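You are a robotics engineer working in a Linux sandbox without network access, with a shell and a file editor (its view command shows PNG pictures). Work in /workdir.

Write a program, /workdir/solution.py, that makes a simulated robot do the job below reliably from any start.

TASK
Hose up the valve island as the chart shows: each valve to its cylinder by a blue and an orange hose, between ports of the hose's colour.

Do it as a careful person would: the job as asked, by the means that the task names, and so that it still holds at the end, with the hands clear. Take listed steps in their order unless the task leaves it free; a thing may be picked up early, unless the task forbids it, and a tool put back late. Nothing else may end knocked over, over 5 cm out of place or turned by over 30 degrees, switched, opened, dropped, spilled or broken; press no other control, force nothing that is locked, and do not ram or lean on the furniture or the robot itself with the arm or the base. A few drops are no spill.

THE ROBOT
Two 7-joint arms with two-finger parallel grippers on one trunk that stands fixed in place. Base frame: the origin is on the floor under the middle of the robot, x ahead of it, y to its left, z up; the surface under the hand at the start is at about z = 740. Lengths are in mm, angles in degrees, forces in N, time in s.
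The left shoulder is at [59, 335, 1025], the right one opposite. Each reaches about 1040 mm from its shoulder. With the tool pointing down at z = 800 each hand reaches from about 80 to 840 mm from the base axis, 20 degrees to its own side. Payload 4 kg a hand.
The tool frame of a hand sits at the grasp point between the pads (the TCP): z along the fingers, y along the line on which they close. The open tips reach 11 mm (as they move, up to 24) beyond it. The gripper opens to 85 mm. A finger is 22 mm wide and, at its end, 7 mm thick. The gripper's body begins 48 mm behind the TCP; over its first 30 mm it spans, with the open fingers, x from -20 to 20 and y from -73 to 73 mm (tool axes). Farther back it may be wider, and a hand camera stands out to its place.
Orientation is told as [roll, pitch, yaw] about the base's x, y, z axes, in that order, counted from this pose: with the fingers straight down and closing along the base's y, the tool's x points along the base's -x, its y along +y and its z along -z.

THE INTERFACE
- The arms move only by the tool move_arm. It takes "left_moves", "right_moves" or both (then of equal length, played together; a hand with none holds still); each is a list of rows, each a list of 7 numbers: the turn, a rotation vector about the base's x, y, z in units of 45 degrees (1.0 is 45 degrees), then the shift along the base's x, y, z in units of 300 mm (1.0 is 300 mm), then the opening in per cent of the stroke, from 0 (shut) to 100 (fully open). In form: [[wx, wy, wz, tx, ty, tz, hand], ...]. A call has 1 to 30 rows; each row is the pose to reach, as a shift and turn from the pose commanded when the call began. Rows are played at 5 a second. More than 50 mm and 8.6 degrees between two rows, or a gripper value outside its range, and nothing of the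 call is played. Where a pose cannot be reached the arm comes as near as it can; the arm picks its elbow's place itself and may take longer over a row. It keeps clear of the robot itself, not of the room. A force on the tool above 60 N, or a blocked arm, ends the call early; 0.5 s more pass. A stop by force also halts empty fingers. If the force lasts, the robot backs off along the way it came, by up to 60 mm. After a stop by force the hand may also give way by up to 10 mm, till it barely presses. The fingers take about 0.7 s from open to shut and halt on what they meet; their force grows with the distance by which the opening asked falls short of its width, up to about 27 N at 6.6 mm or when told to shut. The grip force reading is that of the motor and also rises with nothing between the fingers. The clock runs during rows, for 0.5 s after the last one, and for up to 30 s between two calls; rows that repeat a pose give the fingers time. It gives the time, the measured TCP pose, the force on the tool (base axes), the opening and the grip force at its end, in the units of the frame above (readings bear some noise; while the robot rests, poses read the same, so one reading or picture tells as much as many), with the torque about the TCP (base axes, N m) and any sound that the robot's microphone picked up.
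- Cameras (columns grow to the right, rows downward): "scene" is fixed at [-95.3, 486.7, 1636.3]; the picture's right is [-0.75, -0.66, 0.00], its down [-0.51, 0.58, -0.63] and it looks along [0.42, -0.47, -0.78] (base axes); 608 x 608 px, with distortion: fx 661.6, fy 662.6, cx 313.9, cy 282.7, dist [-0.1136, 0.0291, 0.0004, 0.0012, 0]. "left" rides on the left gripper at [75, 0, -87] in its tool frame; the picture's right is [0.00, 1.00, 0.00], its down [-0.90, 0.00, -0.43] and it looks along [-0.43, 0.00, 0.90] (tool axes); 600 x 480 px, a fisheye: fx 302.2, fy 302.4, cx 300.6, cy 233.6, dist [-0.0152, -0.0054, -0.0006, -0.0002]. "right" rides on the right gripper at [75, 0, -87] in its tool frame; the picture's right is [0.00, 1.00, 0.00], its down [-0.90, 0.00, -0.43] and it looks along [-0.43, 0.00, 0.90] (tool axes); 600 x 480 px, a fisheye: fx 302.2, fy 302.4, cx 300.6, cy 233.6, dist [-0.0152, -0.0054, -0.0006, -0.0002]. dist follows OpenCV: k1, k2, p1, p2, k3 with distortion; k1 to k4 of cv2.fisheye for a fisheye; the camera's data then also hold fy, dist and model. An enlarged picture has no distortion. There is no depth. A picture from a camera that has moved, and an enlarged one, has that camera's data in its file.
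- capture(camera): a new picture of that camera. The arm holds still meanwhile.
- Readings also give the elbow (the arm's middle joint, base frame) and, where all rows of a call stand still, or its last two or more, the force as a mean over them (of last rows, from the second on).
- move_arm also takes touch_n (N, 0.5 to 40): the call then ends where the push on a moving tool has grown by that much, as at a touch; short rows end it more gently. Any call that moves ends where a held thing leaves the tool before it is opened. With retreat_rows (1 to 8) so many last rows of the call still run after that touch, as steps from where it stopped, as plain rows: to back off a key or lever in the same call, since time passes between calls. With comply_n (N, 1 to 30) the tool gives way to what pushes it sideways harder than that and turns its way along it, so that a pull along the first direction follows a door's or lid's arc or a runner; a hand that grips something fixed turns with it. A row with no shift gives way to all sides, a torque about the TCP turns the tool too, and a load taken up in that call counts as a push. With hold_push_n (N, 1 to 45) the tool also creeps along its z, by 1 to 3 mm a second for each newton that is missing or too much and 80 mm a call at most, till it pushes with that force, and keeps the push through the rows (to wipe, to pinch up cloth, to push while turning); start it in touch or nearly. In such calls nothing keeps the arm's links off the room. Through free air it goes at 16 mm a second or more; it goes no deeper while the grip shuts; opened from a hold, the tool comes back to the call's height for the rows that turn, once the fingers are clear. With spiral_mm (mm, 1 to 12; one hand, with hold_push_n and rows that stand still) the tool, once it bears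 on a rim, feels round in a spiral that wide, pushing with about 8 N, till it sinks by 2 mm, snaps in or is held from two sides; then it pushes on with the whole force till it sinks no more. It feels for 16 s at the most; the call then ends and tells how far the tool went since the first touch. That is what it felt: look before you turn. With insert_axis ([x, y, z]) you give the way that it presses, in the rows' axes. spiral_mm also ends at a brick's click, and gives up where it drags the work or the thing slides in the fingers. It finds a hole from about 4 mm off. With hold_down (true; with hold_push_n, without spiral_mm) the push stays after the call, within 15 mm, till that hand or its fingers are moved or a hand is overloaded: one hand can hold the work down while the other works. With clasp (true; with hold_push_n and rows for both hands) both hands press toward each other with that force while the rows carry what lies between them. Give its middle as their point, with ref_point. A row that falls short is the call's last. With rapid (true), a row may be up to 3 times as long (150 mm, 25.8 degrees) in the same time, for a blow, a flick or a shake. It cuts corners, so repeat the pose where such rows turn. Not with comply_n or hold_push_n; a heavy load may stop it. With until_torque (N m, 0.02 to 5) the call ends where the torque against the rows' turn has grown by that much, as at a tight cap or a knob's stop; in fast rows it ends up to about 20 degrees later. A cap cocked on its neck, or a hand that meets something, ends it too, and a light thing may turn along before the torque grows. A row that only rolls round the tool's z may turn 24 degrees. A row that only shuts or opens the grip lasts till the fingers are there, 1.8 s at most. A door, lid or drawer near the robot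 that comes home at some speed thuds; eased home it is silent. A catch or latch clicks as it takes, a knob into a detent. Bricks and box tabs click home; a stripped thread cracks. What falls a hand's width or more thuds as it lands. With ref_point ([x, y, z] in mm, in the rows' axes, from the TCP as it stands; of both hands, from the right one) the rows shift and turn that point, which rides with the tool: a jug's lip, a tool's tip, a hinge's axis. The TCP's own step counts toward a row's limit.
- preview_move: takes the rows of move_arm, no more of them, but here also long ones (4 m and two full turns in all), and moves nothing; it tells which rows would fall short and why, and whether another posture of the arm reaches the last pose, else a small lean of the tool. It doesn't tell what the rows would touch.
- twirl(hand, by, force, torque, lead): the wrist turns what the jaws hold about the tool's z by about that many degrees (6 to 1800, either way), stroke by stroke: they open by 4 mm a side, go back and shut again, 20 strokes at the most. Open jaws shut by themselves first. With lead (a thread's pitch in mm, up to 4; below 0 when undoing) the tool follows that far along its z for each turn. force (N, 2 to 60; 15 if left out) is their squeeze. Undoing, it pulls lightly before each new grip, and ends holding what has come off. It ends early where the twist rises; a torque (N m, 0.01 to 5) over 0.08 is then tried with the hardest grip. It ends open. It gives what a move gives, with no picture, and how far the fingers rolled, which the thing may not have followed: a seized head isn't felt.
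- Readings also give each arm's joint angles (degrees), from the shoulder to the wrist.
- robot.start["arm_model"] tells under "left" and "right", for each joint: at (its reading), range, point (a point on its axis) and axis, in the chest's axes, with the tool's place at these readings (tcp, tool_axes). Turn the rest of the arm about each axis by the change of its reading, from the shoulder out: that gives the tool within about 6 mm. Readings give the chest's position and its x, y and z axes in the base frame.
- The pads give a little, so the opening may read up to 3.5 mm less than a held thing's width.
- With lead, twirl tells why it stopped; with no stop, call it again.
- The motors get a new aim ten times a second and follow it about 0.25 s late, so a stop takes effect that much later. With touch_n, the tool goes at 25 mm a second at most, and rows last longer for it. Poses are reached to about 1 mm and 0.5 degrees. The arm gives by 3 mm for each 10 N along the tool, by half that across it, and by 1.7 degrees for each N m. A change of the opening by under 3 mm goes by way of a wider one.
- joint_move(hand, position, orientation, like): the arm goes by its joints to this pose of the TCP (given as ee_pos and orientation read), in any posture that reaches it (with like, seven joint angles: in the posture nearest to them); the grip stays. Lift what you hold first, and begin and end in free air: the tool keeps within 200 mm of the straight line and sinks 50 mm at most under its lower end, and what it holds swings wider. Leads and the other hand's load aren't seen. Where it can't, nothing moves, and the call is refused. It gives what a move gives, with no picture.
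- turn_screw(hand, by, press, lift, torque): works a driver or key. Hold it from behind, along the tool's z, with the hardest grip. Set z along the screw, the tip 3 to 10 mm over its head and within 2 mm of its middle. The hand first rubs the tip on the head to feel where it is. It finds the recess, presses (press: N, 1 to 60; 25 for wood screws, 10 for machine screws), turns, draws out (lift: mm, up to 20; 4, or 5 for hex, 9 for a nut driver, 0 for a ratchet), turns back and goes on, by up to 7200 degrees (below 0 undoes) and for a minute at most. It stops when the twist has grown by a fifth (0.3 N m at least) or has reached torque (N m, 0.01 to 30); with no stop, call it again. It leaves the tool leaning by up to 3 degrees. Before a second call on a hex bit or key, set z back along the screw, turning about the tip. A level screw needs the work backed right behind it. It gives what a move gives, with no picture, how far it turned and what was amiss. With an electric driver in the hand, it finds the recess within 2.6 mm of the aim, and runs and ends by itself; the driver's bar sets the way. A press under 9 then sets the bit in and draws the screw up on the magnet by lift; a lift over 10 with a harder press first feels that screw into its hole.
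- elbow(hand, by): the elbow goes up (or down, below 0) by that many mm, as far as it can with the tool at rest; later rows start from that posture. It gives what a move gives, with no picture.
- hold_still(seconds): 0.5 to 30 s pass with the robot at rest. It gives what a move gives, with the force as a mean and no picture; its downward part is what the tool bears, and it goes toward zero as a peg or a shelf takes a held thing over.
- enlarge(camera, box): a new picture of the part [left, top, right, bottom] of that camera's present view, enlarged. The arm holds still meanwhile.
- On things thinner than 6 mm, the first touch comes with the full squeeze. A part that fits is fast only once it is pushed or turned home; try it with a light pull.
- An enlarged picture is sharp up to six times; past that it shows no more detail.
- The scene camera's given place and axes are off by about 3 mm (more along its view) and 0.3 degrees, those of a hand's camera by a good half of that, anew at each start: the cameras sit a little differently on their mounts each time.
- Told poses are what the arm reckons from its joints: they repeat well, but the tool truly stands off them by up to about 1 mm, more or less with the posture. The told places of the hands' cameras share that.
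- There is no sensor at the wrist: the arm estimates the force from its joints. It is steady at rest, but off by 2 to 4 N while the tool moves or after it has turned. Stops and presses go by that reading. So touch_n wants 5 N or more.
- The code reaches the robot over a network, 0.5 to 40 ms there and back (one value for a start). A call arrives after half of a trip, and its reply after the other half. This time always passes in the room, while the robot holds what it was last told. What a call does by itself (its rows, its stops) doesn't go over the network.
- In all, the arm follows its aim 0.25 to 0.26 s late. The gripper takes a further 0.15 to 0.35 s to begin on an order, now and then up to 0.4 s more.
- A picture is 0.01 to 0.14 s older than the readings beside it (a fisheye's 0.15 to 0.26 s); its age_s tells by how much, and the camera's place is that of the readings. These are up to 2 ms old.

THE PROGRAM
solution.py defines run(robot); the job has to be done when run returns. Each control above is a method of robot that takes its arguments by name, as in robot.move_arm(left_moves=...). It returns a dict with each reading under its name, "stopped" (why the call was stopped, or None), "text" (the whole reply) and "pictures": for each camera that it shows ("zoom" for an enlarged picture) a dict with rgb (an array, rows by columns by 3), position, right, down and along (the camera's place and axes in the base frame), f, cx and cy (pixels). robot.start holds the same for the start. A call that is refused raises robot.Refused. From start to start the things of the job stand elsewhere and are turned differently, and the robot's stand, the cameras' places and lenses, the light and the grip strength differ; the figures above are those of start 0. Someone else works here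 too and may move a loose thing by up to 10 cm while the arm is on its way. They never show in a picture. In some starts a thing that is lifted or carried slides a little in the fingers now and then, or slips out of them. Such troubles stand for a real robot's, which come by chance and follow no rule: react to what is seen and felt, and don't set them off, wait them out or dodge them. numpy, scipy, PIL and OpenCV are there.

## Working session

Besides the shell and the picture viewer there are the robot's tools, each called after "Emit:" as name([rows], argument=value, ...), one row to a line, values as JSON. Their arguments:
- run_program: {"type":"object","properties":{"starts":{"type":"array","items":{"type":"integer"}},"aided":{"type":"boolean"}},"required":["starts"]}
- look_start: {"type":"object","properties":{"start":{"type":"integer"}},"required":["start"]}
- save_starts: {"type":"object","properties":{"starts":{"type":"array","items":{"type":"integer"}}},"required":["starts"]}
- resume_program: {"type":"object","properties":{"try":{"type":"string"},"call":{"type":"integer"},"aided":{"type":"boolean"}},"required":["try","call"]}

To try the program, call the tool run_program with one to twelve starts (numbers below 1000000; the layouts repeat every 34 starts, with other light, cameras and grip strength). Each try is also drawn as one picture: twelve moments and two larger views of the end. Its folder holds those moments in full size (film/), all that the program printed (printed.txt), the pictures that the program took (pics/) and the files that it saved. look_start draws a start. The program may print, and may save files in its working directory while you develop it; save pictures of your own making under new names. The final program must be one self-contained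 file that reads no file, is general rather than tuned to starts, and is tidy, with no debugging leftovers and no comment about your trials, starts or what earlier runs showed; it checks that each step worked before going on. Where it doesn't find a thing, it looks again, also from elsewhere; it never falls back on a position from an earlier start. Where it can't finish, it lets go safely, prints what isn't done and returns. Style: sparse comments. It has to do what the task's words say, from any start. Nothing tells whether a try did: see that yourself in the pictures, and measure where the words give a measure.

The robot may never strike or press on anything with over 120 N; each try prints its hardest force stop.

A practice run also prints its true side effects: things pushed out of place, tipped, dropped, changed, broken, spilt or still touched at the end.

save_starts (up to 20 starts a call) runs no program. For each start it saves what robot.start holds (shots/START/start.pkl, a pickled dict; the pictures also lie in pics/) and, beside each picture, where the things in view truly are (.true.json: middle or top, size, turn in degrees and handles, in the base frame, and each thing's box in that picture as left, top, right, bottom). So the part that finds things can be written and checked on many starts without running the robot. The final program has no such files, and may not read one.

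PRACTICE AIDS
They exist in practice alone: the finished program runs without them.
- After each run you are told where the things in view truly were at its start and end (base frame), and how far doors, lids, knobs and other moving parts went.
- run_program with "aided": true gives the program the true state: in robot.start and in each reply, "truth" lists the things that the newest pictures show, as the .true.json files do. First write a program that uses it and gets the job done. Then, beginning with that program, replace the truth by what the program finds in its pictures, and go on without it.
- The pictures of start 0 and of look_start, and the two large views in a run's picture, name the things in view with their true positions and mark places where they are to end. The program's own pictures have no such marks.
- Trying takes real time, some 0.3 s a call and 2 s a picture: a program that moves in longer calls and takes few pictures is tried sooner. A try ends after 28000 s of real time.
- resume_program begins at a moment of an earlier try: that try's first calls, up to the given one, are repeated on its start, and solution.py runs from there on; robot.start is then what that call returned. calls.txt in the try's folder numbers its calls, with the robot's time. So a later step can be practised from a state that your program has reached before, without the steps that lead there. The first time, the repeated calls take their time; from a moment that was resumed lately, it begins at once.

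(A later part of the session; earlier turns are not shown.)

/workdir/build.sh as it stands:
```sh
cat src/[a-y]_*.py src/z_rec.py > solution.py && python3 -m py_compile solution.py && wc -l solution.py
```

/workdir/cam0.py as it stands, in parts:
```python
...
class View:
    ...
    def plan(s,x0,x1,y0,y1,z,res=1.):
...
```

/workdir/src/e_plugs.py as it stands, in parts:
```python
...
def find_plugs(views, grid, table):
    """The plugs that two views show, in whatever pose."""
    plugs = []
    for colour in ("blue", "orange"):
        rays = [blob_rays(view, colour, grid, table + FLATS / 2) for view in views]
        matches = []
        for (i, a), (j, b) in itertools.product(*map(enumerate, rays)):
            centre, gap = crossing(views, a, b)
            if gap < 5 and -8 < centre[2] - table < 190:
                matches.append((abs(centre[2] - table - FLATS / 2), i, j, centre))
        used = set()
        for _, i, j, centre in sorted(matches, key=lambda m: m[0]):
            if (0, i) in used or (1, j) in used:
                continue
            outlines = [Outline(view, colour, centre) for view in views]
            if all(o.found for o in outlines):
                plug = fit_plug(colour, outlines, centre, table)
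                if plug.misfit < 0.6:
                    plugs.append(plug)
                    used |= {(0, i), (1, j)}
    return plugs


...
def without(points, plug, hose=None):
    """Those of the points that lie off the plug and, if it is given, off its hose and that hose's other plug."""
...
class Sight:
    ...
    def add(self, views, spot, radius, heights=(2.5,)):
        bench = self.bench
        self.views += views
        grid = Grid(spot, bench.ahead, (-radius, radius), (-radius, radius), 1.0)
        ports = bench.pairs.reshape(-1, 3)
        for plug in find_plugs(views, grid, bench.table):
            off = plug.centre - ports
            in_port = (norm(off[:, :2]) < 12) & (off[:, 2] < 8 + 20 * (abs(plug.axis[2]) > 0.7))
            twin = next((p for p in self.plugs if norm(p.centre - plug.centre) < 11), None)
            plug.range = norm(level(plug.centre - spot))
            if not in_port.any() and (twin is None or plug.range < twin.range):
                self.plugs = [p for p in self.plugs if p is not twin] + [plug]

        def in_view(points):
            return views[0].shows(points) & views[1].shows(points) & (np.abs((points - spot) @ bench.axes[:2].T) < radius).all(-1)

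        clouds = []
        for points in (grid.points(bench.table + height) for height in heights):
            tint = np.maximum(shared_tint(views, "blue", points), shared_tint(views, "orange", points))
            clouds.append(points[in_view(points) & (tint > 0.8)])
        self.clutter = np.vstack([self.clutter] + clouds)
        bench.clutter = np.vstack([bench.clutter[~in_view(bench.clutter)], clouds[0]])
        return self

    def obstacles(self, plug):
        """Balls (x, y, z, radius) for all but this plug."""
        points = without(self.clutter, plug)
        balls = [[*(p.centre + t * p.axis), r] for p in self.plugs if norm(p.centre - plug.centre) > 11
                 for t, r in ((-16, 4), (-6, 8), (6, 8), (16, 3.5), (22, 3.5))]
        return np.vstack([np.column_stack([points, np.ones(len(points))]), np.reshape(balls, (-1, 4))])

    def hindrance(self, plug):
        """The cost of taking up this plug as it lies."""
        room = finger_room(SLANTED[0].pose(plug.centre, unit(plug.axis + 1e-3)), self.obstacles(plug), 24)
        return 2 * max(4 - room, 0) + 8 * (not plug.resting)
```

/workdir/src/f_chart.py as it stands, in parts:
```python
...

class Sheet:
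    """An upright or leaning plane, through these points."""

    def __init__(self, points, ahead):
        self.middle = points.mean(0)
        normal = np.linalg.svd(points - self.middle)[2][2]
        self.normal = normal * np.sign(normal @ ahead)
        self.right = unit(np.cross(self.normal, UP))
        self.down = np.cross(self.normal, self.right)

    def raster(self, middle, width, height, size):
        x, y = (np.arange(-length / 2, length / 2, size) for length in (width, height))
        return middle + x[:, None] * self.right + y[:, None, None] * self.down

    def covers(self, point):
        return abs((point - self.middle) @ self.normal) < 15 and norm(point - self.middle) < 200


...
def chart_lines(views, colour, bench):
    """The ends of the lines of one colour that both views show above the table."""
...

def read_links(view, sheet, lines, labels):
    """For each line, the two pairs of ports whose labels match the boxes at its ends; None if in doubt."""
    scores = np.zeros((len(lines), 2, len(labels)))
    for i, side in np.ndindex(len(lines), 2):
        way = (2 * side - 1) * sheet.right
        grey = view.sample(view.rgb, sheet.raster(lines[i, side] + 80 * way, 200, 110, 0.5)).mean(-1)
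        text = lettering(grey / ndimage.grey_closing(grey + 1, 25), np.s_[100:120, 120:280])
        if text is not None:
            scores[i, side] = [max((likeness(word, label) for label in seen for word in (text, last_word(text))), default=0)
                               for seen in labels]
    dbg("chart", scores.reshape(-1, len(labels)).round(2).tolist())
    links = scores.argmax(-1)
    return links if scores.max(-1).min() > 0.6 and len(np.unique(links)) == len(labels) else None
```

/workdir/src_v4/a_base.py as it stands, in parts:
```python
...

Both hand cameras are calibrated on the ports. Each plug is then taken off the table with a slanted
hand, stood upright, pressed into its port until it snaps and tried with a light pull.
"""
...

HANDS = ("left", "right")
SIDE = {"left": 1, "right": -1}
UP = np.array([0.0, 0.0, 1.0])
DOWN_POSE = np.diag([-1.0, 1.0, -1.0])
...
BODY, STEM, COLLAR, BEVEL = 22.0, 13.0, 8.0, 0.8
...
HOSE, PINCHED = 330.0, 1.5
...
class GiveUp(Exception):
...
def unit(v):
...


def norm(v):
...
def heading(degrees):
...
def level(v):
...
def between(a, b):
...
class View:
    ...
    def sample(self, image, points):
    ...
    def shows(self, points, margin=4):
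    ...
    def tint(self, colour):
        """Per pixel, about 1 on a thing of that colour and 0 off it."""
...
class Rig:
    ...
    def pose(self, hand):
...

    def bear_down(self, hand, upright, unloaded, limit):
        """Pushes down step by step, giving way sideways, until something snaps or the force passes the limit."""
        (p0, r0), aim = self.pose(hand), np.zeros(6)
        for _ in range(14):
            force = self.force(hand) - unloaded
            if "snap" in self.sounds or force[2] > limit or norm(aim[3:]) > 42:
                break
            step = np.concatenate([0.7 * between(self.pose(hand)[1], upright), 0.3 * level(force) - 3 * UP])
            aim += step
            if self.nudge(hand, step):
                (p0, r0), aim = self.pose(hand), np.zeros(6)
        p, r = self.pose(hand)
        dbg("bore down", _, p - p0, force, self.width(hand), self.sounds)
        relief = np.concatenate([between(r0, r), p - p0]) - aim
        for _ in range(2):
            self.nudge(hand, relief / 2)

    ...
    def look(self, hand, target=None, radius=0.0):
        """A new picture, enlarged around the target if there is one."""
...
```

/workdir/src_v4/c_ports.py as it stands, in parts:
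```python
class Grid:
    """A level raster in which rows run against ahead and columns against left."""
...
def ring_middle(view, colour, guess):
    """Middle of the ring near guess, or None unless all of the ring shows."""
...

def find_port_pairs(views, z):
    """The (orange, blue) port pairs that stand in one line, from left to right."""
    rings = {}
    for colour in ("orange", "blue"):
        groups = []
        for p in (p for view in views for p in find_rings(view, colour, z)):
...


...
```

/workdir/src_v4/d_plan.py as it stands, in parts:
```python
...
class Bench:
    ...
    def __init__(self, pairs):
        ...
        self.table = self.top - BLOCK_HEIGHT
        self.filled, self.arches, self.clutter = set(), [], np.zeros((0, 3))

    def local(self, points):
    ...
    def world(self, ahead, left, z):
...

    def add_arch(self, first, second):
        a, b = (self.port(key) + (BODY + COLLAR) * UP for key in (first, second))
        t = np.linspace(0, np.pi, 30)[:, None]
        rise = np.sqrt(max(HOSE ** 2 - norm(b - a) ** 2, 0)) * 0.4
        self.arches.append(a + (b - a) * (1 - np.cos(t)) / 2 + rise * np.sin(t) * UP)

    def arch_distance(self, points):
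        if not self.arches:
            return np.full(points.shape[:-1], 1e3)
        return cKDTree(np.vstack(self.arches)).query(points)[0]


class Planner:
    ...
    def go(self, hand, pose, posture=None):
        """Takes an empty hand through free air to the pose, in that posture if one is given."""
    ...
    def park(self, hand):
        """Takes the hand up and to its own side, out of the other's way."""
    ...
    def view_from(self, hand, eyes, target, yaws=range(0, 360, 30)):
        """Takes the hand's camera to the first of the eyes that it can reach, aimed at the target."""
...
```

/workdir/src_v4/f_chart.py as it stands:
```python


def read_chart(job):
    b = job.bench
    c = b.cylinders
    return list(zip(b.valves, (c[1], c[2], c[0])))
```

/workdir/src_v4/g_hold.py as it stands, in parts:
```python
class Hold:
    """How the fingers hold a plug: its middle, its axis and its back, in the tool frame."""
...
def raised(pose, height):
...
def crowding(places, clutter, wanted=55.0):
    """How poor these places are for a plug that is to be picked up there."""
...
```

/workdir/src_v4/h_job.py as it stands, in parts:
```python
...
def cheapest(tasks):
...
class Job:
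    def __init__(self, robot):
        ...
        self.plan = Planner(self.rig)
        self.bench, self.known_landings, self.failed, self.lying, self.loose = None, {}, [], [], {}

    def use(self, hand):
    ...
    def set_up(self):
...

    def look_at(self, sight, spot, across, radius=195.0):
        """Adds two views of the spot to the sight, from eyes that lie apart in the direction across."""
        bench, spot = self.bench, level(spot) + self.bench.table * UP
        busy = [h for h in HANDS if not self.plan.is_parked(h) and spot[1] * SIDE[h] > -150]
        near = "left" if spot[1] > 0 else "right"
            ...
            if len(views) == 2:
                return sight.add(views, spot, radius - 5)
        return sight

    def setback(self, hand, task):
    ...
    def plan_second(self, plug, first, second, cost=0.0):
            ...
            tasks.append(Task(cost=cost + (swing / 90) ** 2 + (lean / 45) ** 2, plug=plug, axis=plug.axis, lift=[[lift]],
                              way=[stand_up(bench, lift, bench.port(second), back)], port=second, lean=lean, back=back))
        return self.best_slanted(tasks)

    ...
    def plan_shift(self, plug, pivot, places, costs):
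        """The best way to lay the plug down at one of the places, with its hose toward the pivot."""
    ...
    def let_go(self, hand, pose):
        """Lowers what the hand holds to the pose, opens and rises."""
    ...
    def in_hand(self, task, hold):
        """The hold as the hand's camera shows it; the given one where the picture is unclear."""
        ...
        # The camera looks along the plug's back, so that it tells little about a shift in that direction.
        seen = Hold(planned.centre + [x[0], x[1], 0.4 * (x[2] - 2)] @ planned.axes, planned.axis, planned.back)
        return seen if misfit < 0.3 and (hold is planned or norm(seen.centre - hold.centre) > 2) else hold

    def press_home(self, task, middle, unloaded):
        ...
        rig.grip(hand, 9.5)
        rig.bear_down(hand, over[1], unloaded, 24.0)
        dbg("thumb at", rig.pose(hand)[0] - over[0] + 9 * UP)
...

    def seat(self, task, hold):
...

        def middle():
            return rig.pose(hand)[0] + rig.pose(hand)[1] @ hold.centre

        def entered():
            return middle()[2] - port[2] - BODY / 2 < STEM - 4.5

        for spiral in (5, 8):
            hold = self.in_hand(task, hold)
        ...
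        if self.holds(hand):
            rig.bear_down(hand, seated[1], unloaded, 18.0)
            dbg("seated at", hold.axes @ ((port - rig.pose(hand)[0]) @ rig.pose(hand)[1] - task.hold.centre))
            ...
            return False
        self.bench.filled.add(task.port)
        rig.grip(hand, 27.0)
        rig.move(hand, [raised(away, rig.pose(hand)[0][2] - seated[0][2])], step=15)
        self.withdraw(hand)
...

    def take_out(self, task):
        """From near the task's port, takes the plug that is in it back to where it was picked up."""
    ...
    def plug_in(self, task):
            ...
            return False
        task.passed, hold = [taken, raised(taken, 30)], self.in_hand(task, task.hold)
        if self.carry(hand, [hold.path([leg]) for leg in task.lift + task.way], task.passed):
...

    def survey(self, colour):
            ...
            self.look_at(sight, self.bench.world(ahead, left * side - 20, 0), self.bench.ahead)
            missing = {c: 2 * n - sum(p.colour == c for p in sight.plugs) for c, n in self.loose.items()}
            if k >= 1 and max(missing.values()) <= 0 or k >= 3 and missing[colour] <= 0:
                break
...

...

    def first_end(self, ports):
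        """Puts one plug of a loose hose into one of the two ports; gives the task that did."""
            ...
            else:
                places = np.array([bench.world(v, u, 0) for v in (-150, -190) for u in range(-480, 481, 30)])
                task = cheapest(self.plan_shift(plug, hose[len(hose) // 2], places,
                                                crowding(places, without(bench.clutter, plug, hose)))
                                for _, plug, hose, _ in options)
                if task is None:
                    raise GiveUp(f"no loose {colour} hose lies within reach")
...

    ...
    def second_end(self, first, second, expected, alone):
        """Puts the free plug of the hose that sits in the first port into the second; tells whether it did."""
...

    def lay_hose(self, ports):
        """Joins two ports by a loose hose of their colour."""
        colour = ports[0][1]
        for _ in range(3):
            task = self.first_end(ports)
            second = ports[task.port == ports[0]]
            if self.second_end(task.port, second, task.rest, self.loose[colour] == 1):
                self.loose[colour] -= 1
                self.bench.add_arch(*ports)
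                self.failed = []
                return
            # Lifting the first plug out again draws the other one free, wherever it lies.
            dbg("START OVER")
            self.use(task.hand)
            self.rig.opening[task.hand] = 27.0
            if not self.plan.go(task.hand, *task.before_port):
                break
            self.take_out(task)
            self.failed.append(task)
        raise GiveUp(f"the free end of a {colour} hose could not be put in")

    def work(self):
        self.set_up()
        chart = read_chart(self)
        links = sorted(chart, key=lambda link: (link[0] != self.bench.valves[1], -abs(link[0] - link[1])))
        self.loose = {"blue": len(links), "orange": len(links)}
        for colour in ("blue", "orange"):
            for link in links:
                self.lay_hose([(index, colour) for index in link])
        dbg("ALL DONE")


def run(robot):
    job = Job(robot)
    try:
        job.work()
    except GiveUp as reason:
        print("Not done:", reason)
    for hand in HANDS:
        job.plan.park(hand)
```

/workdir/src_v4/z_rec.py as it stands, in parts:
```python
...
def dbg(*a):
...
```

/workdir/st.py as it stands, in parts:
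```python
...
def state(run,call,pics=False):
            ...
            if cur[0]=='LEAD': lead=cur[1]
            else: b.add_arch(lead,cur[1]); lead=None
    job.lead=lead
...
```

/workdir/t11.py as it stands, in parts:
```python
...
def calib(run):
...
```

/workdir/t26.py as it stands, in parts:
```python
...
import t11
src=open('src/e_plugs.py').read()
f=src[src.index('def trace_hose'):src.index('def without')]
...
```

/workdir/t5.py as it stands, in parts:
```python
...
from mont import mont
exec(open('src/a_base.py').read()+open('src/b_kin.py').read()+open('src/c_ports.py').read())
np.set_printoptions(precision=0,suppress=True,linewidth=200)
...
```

View /workdir/tmp/a.png

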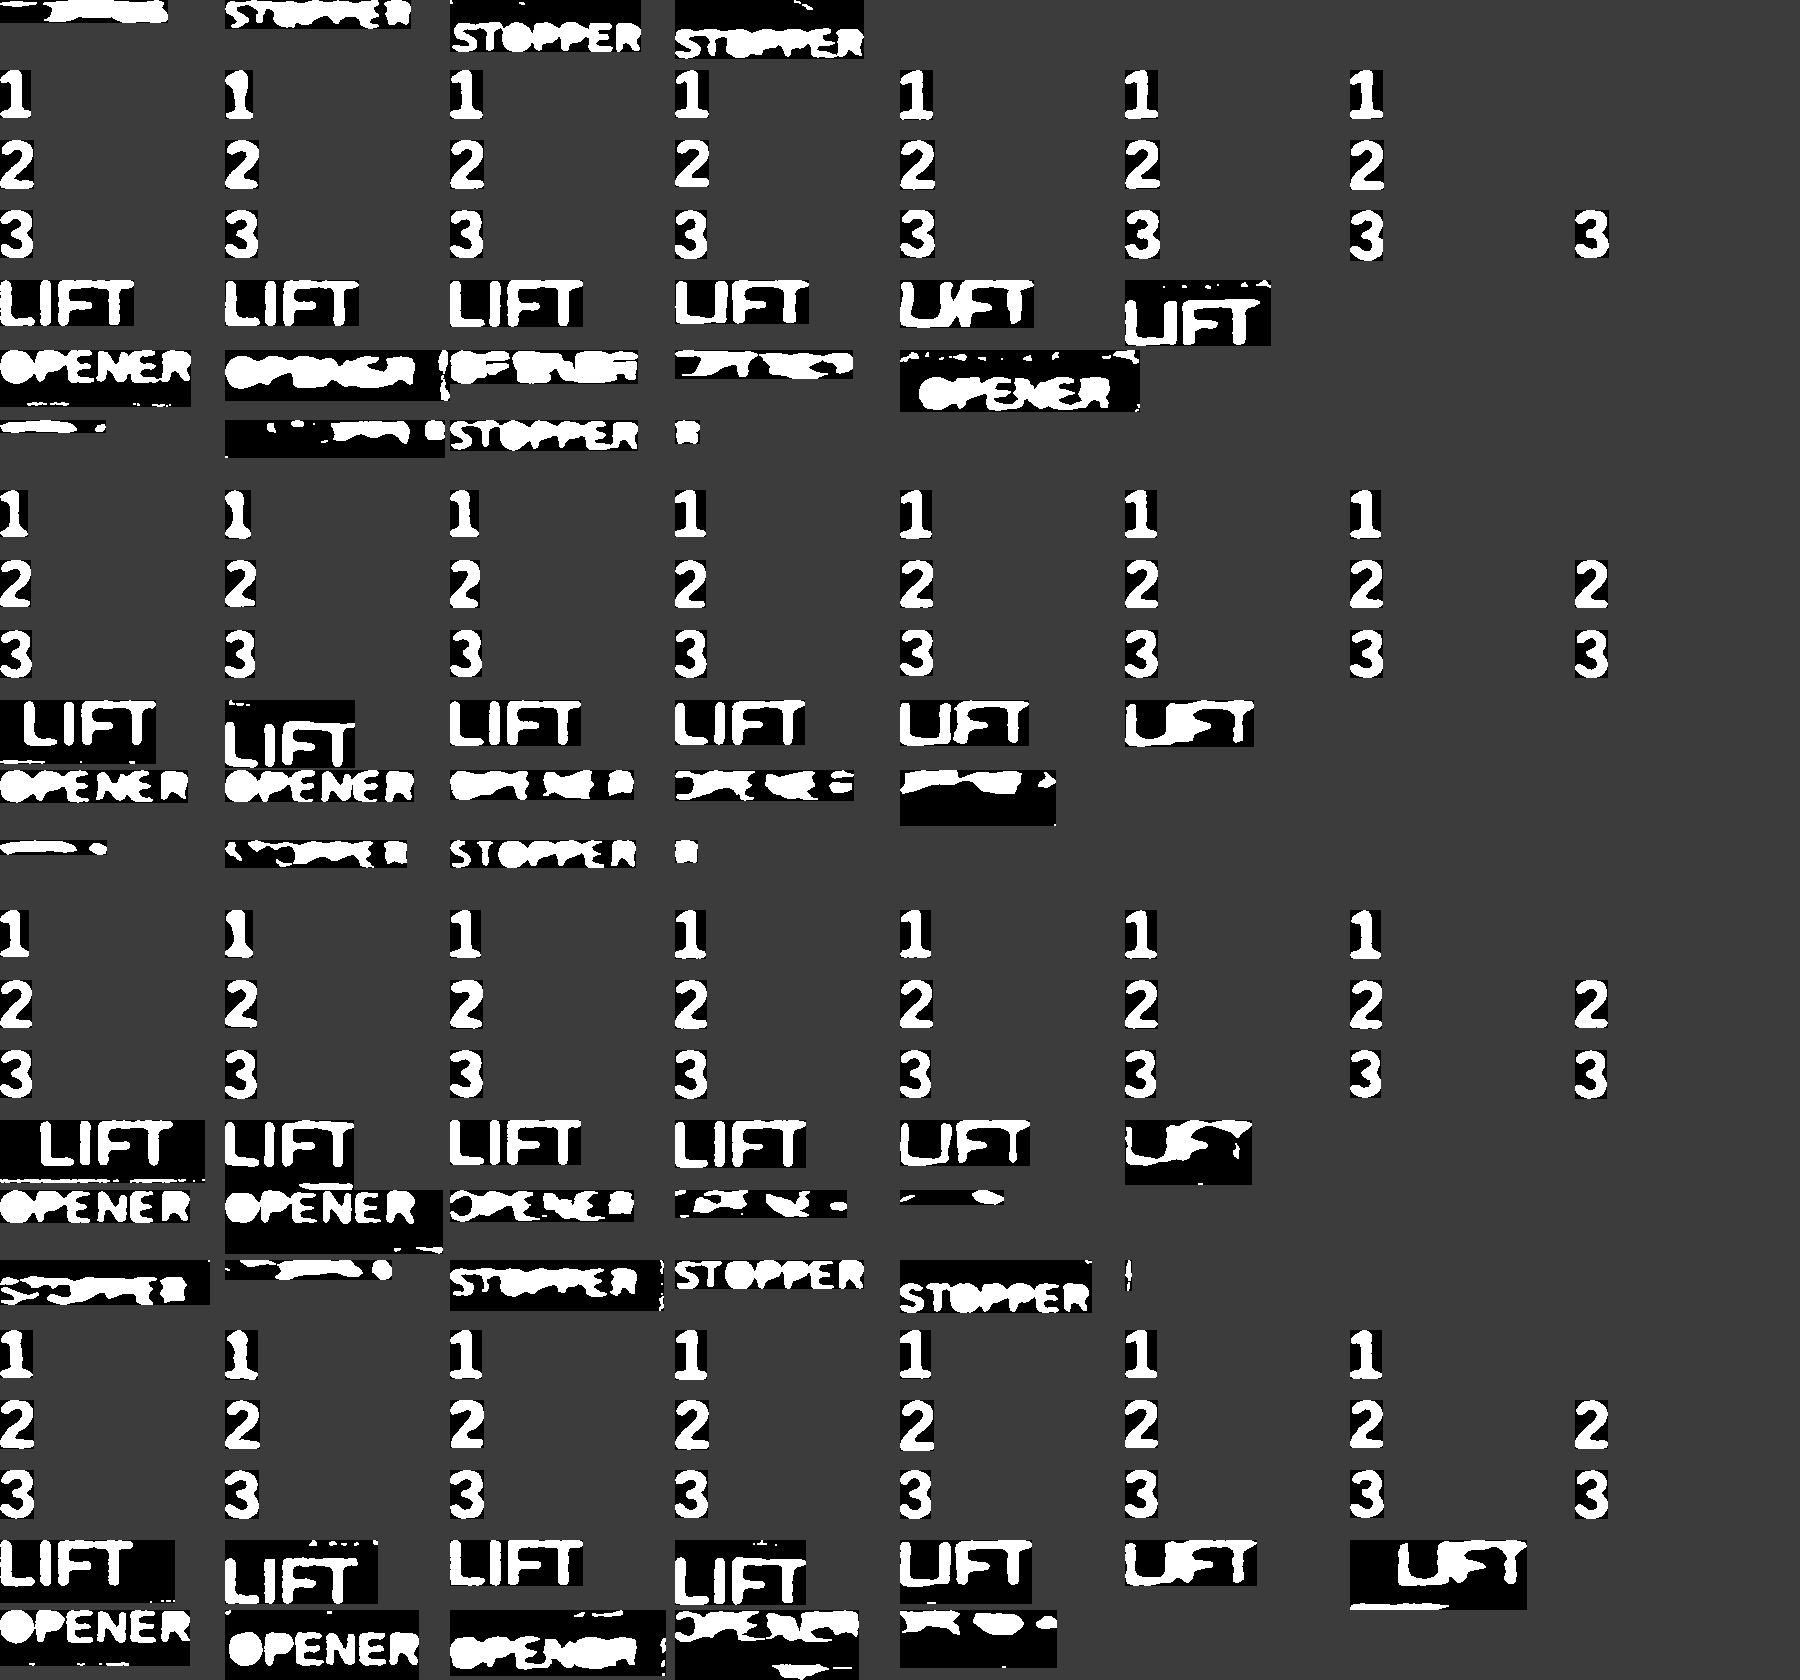

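```bash
cd /workdir && python3 - <<'E'
import re
def sub(f,a,b,n=1):
    s=open('src/'+f).read(); assert s.count(a)>=1,(f,a); assert n!=1 or s.count(a)==1,(f,a,s.count(a)); open('src/'+f,'w').write(s.replace(a,b))
s=open('src/f_chart.py').read()
i=s.index('class Sheet:'); j=s.index('def read_links')
open('src/f_chart.py','w').write('\n\n'+s[i:j]+'''def boxed_text(view, sheet, end, way):
    """The print in the box that lies beyond the end of a line; None if there is none."""
    grey = view.sample(view.rgb, sheet.raster(end + 80 * way * sheet.right, 200, 110, 0.5)).mean(-1)
    light = grey > 0.72 * ndimage.grey_closing(grey, 25)
    fields = ndimage.label(light)[0]
    near = fields[100:120, 120:280].ravel()
    field = fields == np.bincount(near, near > 0).argmax()
    ink = ndimage.binary_opening(ndimage.binary_fill_holes(field) & ~light, np.ones((2, 2)))
    return cropped(ink) if ink.sum() > 200 else None


def cropped(ink):
    return ink[ndimage.find_objects(ink.astype(int))[0]]


def last_word(text):
    columns = np.flatnonzero(text.any(0))
    return cropped(text[:, columns[np.diff(columns).argmax() + 1]:])


def port_labels(views, bench):
    """For each pair of ports, the label in front of it as each of the views shows it."""
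    labels = []
    for i, (port, _) in enumerate(bench.pairs):
        half = 17 if i in bench.valves else 34
        points = Grid(port, bench.ahead, (-38, -10), (-half, half), 0.4).points(bench.top)
        labels.append([view.sample(view.rgb, points).mean(-1, dtype=np.float32) for view in views if view.shows(points).all()])
    return labels


def likeness(text, labels):
    """How well the text, at any size, matches the print in one of these pictures of a label."""
    best = 0.0
    for label, height in itertools.product(labels, np.arange(14, 42, 0.5)):
        width = height * text.shape[1] / text.shape[0]
        word = cv2.resize(text.astype(np.float32), (int(width) + 1, round(height)), interpolation=cv2.INTER_AREA)
        word = cv2.GaussianBlur(1 - np.pad(word, 3), (0, 0), 1.0)
        if np.less(word.shape, label.shape).all():
            best = max(best, cv2.matchTemplate(label, word, cv2.TM_CCOEFF_NORMED).max())
    return best


def linked_ports(view, sheet, lines, labels, valves):
    """For each line, the two pairs of ports whose labels match the boxes at its ends; None if in doubt."""
    scores = np.zeros((len(lines), 2, len(labels)))
    for i, side in np.ndindex(len(lines), 2):
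        text = boxed_text(view, sheet, lines[i, side], 2 * side - 1)
        if text is not None:
            scores[i, side] = [likeness(last_word(text) if k in valves else text, seen) for k, seen in enumerate(labels)]
    dbg("chart", (100 * scores.reshape(-1, len(labels))).astype(int).tolist())
    links = scores.argmax(-1)
    complete = len(np.unique(links)) == len(labels) and (np.isin(links, valves).sum(1) == 1).all()
    return links.tolist() if complete and scores.max(-1).min() > 0.65 else None
''')

sub('a_base.py','''Both hand cameras are calibrated on the ports. Each plug is then taken off the table with a slanted
hand, stood upright, pressed into its port until it snaps and tried with a light pull.''','''Both hand cameras are calibrated on the ports, and the chart is read by matching its words to the
labels at the ports. Each plug is then taken off the table with a slanted hand, stood upright and
pressed into its port until it snaps. A last look makes sure that no port has been left empty.''')
sub('a_base.py','''    def bear_down(self, hand, upright, unloaded, limit):
        """Pushes down step by step, giving way sideways, until something snaps or the force passes the limit."""
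        (p0, r0), aim = self.pose(hand), np.zeros(6)
''','''    def bear_down(self, hand, upright, unloaded, limit, play):
        """Pushes down step by step, giving way sideways by up to play, until something snaps or the force passes the limit."""
        (p0, r0), aim, line = self.pose(hand), np.zeros(6), self.pose(hand)[0]
''')
sub('a_base.py','''            step = np.concatenate([0.7 * between(self.pose(hand)[1], upright), 0.3 * level(force) - 3 * UP])
''','''            off = level(self.pose(hand)[0] - line)
            aside = off + 0.4 * level(force)
            aside = unit(aside) * min(norm(aside), play)
            step = np.concatenate([0.7 * between(self.pose(hand)[1], upright), 0.75 * (aside - off) - 3 * UP])
''')
sub('d_plan.py','''        self.filled, self.arches, self.clutter = set(), [], np.zeros((0, 3))''','''        self.hoses, self.filled, self.chart, self.clutter = [], set(), None, np.zeros((0, 3))''')
sub('d_plan.py','''    def add_arch(self, first, second):
        a, b = (self.port(key) + (BODY + COLLAR) * UP for key in (first, second))
        t = np.linspace(0, np.pi, 30)[:, None]
        rise = np.sqrt(max(HOSE ** 2 - norm(b - a) ** 2, 0)) * 0.4
        self.arches.append(a + (b - a) * (1 - np.cos(t)) / 2 + rise * np.sin(t) * UP)

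    def arch_distance(self, points):
        if not self.arches:
            return np.full(points.shape[:-1], 1e3)
        return cKDTree(np.vstack(self.arches)).query(points)[0]
''','''    def missing(self, colour=None):
        """The hoses, each as its two ports, that are still to be laid."""
        return [ports for ports in self.hoses if not self.filled.issuperset(ports) and colour in (None, ports[0][1])]

    def arch(self, ports):
        a, b = (self.port(key) + (BODY + COLLAR) * UP for key in ports)
        t = np.linspace(0, np.pi, 30)[:, None]
        rise = np.sqrt(max(HOSE ** 2 - norm(b - a) ** 2, 0)) * 0.4
        return a + (b - a) * (1 - np.cos(t)) / 2 + rise * np.sin(t) * UP

    def arch_distance(self, points):
        arches = [self.arch(ports) for ports in self.hoses if self.filled.issuperset(ports)]
        return cKDTree(np.vstack(arches)).query(points)[0] if arches else np.full(points.shape[:-1], 1e3)
''')
sub('e_plugs.py','''            if not in_port.any() and (twin is None or plug.range < twin.range):''','''            if not in_port.any() and not bench.chart.covers(plug.centre) and (twin is None or plug.range < twin.range):''')

h='h_job.py'
sub(h,'''        self.bench, self.known_landings, self.failed, self.lying, self.loose = None, {}, [], [], {}''','''        self.bench, self.known_landings, self.failed, self.lying, self.seated = None, {}, [], [], {}''')
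sub(h,'''    def look_at(self, sight, spot, across, radius=195.0):
        """Adds two views of the spot to the sight, from eyes that lie apart in the direction across."""
        bench, spot = self.bench, level(spot) + self.bench.table * UP
''','''    def two_views(self, spot, across, radius):
        """Two views of the spot, from eyes that lie apart in the direction across; none if no hand gets there."""
        bench = self.bench
''')
sub(h,'''                return sight.add(views, spot, radius - 5)
        return sight
''','''                return views
        return []

    def look_at(self, sight, spot, across):
        spot = level(spot) + self.bench.table * UP
        views = self.two_views(spot, across, 195.0)
        if views:
            sight.add(views, spot, 190.0)

    def views_of_ports(self):
        halves = self.bench.pairs[:3], self.bench.pairs[3:]
        return [view for half in halves for view in self.two_views(half[[0, -1]].mean((0, 1)), self.bench.ahead, 160.0)]

    def read_chart(self):
        """Notes the hoses that the chart asks for, with those in the back row and the longer ones first."""
        bench, rig, yaws = self.bench, self.rig, (180, 150, 210)
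        labels = port_labels(self.views_of_ports(), bench)

        def eyes(hand, left):
            return [bench.world(-60 - 40 * k, left + 30 * k * SIDE[hand], bench.table + 420) for k in range(4)]

        for left, hand in itertools.product((0, 130, -130), sorted(HANDS, key=self.plan.is_parked)):
            self.use(hand)
            target = bench.world(220, left, bench.table + 130)
            views = [rig.look(hand) for u in (-70, 70) if self.plan.view_from(hand, eyes(hand, left + u), target, yaws)]
            lines = {colour: chart_lines(views, colour, bench) for colour in COLOURS} if len(views) == 2 else {}
            dbg("lines", hand, left, [bench.local(l).round().tolist() for l in lines.values()])
            if [len(found) for found in lines.values()] != [len(bench.valves)] * 2:
                continue
            sheet = bench.chart = Sheet(np.reshape(list(lines.values()), (-1, 3)), bench.ahead)
            self.plan.view_from(hand, eyes(hand, bench.local(sheet.middle - 300 * sheet.normal)[1]), sheet.middle, yaws)
            view = rig.look(hand, sheet.middle, 230)
            links = {colour: linked_ports(view, sheet, lines[colour], labels, bench.valves) for colour in COLOURS}
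            if all(links.values()):
                for colour in COLOURS:
                    order = sorted(links[colour], key=lambda link: (bench.valves[1] not in link, -abs(link[0] - link[1])))
                    bench.hoses += [[(index, colour) for index in link] for link in order]
                return
        raise GiveUp("the chart could not be read")

    def empty_ports(self):
        views, bench = self.views_of_ports(), self.bench
        if not views:
            raise GiveUp("the ports could not be looked over")
        return {key for key in bench.filled if any(shows_empty(view, key[1], bench.port(key)) for view in views)}
''')
sub(h,'''port=second, lean=lean, back=back))''','''port=second, lean=lean,
                              back=back, rest=plug.centre))''')
sub(h,'''        seen = Hold(planned.centre + [x[0], x[1], 0.4 * (x[2] - 2)] @ planned.axes, planned.axis, planned.back)''','''        seen = Hold(planned.centre + [x[0], x[1], 0.4 * np.clip(x[2] - 2, -2, 1)] @ planned.axes, planned.axis, planned.back)''')
sub(h,'''        rig.bear_down(hand, over[1], unloaded, 24.0)''','''        rig.bear_down(hand, over[1], unloaded, 24.0, 0.0)''')
sub(h,'''        def middle():
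            return rig.pose(hand)[0] + rig.pose(hand)[1] @ hold.centre

        def entered():
            return middle()[2] - port[2] - BODY / 2 < STEM - 4.5

''','''        if rig.width(hand) < task.width - 1:
            # A plug that rolls from its corners onto its flats also moves toward the palm.
            hold = Hold(hold.centre + 2 * hold.back, hold.axis, hold.back)

        def entered():
            off = rig.pose(hand)[0] + rig.pose(hand)[1] @ hold.centre - port
            return off[2] - BODY / 2 < STEM - 4.5 and abs(off @ np.cross(UP, task.back)) < 3.2

''')
sub(h,'''            rig.bear_down(hand, seated[1], unloaded, 18.0)''','''            rig.bear_down(hand, seated[1], unloaded, 18.0, 3.0)''')
sub(h,'''        self.bench.filled.add(task.port)
''','''        self.bench.filled.add(task.port)
        self.seated[task.port] = task
''')
sub(h,'''        task.passed, hold = [taken, raised(taken, 30)], self.in_hand(task, task.hold)''','''        task.passed, task.width, hold = [taken, raised(taken, 30)], self.rig.width(hand), self.in_hand(task, task.hold)''')
sub(h,'''            missing = {c: 2 * n - sum(p.colour == c for p in sight.plugs) for c, n in self.loose.items()}
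            if k >= 1 and max(missing.values()) <= 0 or k >= 3 and missing[colour] <= 0:''','''            unseen = {c: 2 * len(self.bench.missing(c)) - sum(p.colour == c for p in sight.plugs) for c in COLOURS}
            if k >= 1 and max(unseen.values()) <= 0 or k >= 3 and unseen[colour] <= 0:''')
sub(h,'''                places = np.array([bench.world(v, u, 0) for v in (-150, -190) for u in range(-480, 481, 30)])
                task = cheapest(self.plan_shift(plug, hose[len(hose) // 2], places,
                                                crowding(places, without(bench.clutter, plug, hose)))
                                for _, plug, hose, _ in options)
''','''                task = cheapest(self.plan_turn_aside(plug, hose) for _, plug, hose, _ in options)
''')
sub(h,'''    def first_end(self, ports):''','''    def plan_turn_aside(self, plug, hose):
        """The best way to lay a plug that cannot be taken as it lies in the open, with its hose along the plate."""
        bench, pivot = self.bench, hose[len(hose) // 2]
        places = np.array([bench.world(v, u, 0) for v in (-150, -190) for u in range(-480, 481, 30)])
        askew = (unit(level(places - pivot)) @ bench.ahead) ** 2
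        return self.plan_shift(plug, pivot, places, crowding(places, without(bench.clutter, plug, hose)) + 8 * askew)

    def first_end(self, ports):''')
s=open('src/'+h).read()
i=s.index('    def lay_hose(self, ports):')
open('src/'+h,'w').write(s[:i]+'''    def lay_hose(self, ports):
        """Joins two ports by a hose of their colour."""
        bench, colour = self.bench, ports[0][1]
        for _ in range(4):
            task = next((self.seated[port] for port in ports if port in bench.filled), None) or self.first_end(ports)
            if self.second_end(task.port, ports[task.port == ports[0]], task.rest, len(bench.missing(colour)) == 1):
                self.failed = []
                return
            # Lifting the first plug out again draws the other one free, wherever it lies.
            dbg("START OVER")
            self.use(task.hand)
            self.rig.opening[task.hand] = 27.0
            if self.plan.go(task.hand, *task.before_port):
                self.take_out(task)
                self.failed.append(task)
        raise GiveUp(f"the free end of a {colour} hose could not be put in")

    def work(self):
        self.set_up()
        self.read_chart()
        dbg("hoses", self.bench.hoses)
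        for _ in range(3):
            for ports in self.bench.missing():
                self.lay_hose(ports)
            self.bench.filled -= self.empty_ports()
            dbg("still missing", self.bench.missing())
            if not self.bench.missing():
                return
        raise GiveUp("plugs keep coming out of their ports")

    def clear_hands(self):
        """Sets down whatever a hand still holds and takes both hands out of the way."""
        for hand in HANDS:
            if self.bench and self.rig.opening[hand] < 20:
                p, r = self.rig.pose(hand)
                self.let_go(hand, (level(p) + (self.bench.table + 25) * UP, r))
        for hand in HANDS if self.plan.parked else ():
            self.plan.park(hand)

    def report(self):
        bench = self.bench
        if not bench or not bench.hoses:
            print("No hose has been laid.")
            return
        for (first, colour), (second, _) in bench.missing():
            print(f"The {colour} hose between ports {first + 1} and {second + 1} from the left has not been laid.")


def run(robot):
    job = Job(robot)
    try:
        job.work()
    except Exception as reason:
        dbg(__import__("traceback").format_exc())
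        print("Not done:", reason)
        job.report()
    job.clear_hands()
''')
sub('a_base.py','''HANDS = ("left", "right")
''','''HANDS = ("left", "right")
COLOURS = ("blue", "orange")
''')
sub('e_plugs.py','''for colour in ("blue", "orange"):''','''for colour in COLOURS:''')
sub('c_ports.py','''    for colour in ("orange", "blue"):
        groups''','''    for colour in COLOURS:
        groups''')
sub('c_ports.py','''def find_port_pairs(views, z):''','''def shows_empty(view, colour, port):
    middle = ring_middle(view, colour, port)
    return middle is not None and norm(middle - port) < 2.5 and view.sample(view.tint(colour), middle) < 0.3


def find_port_pairs(views, z):''')
E
sed -i 's/b.add_arch(lead,cur\[1\])/b.hoses.append([lead,cur[1]])/' st.py
sh build.sh
cat > t42.py <<'E'
from t11 import *
import re,collections
C=collections.Counter()
for s in (34,35,38,40,45,46,47,49,50,51,52):
    run=f'018_start{s}'; L,b,V=calib(run)
    ev=[]
    for l in open(f'runs/{run}/dbg.txt'):
        m=re.search(r'(LEAD|TRAIL) (\w+) \((\d), .(\w+).\)',l)
        if m: cur=(int(m[3]),m[4])
        if 'obs done' in l: ev.append((int(l[1:].split()[0]),cur))
    for i,v in V.items():
        if v.origin[2]<1050 or v.fisheye: continue
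        filled={k for j,k in ev if j<i}
        for key in itertools.product(range(6),COLOURS):
            p=b.port(key)
            if v.shows(p,30):
                e=bool(shows_empty(v,key[1],p)); C[key in filled,e]+=1
                if e and key in filled: print(run,i,key)
print(C)
E
python3 t42.py
```

```text
1839 solution.py
018_start35 417 (4, 'orange')
018_start38 411 (4, 'orange')
018_start45 471 (4, 'orange')
018_start47 631 (2, 'orange')
018_start52 413 (4, 'orange')
Counter({(False, True): 1294, (True, False): 898, (False, False): 199, (True, True): 5})
```

```bash
cd /workdir && python3 - <<'E'
s=open('src/c_ports.py').read()
s=s.replace('''    return middle is not None and norm(middle - port) < 2.5 and view.sample(view.tint(colour), middle) < 0.3
''','''    if middle is None or norm(middle - port) > 2.5:
        return False
    hole = middle + np.array([r * heading(a) for r in (1.5, 3.5) for a in range(0, 360, 30)])
    return view.sample(view.tint(colour), hole).max() < 0.35
''')
open('src/c_ports.py','w').write(s)
s=open('t42.py').read()
s=s.replace("                if e and key in filled: print(run,i,key)","""                m=ring_middle(v,key[1],p)
                if m is not None: T[key in filled].append((v.sample(v.tint(key[1]),m+np.array([r * heading(a) for r in (1.5, 3.5) for a in range(0, 360, 30)])).max(),norm(m-p)))""").replace("C=coll","T={True:[],False:[]};C=coll")
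s+="print(np.array(T[True]).T); print(np.percentile(T[False],[50,90,97,99,100],axis=0).T)\n"
open('t42.py','w').write(s)
E
python3 t42.py
```

```text
Counter({(False, True): 1294, (True, False): 903, (False, False): 199})
[[1.   1.   1.   1.   1.   1.   1.   1.   1.   1.   1.   1.   1.   1.   1.   1.   1.   1.   1.   1.   1.   1.   1.   1.   1.   1.   1.   1.  ]
 [3.93 2.41 1.08 2.36 1.49 0.8  1.49 1.46 2.15 1.17 1.36 2.55 2.2  3.13 1.54 0.65 1.97 1.83 1.65 1.75 3.23 3.21 0.98 0.66 2.58 1.06 1.15 2.27]]
[[0.   0.01 0.06 0.15 1.  ]
 [0.92 1.75 2.67 2.99 4.21]]
```

```bash
cd /workdir && python3 - <<'E'
s=open('src/c_ports.py').read()
s=s.replace('''    middle = ring_middle(view, colour, port)
    if middle is None or norm(middle - port) > 2.5:
        return False
    hole = middle + np.array([r * heading(a) for r in (1.5, 3.5) for a in range(0, 360, 30)])
    return view.sample(view.tint(colour), hole).max() < 0.35
''','''    middle = ring_middle(view, colour, port)
    hole = np.array([r * heading(a) for r in (1.5, 3.5) for a in range(0, 360, 30)])
    return middle is not None and view.sample(view.tint(colour), middle + hole).max() < 0.4
''')
open('src/c_ports.py','w').write(s)
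E
sh build.sh; cat >> solution.py <<'E'
def _stop(self, ports): raise GiveUp("dev stop")
Job.lay_hose = _stop
E
```

```text
1840 solution.py
```

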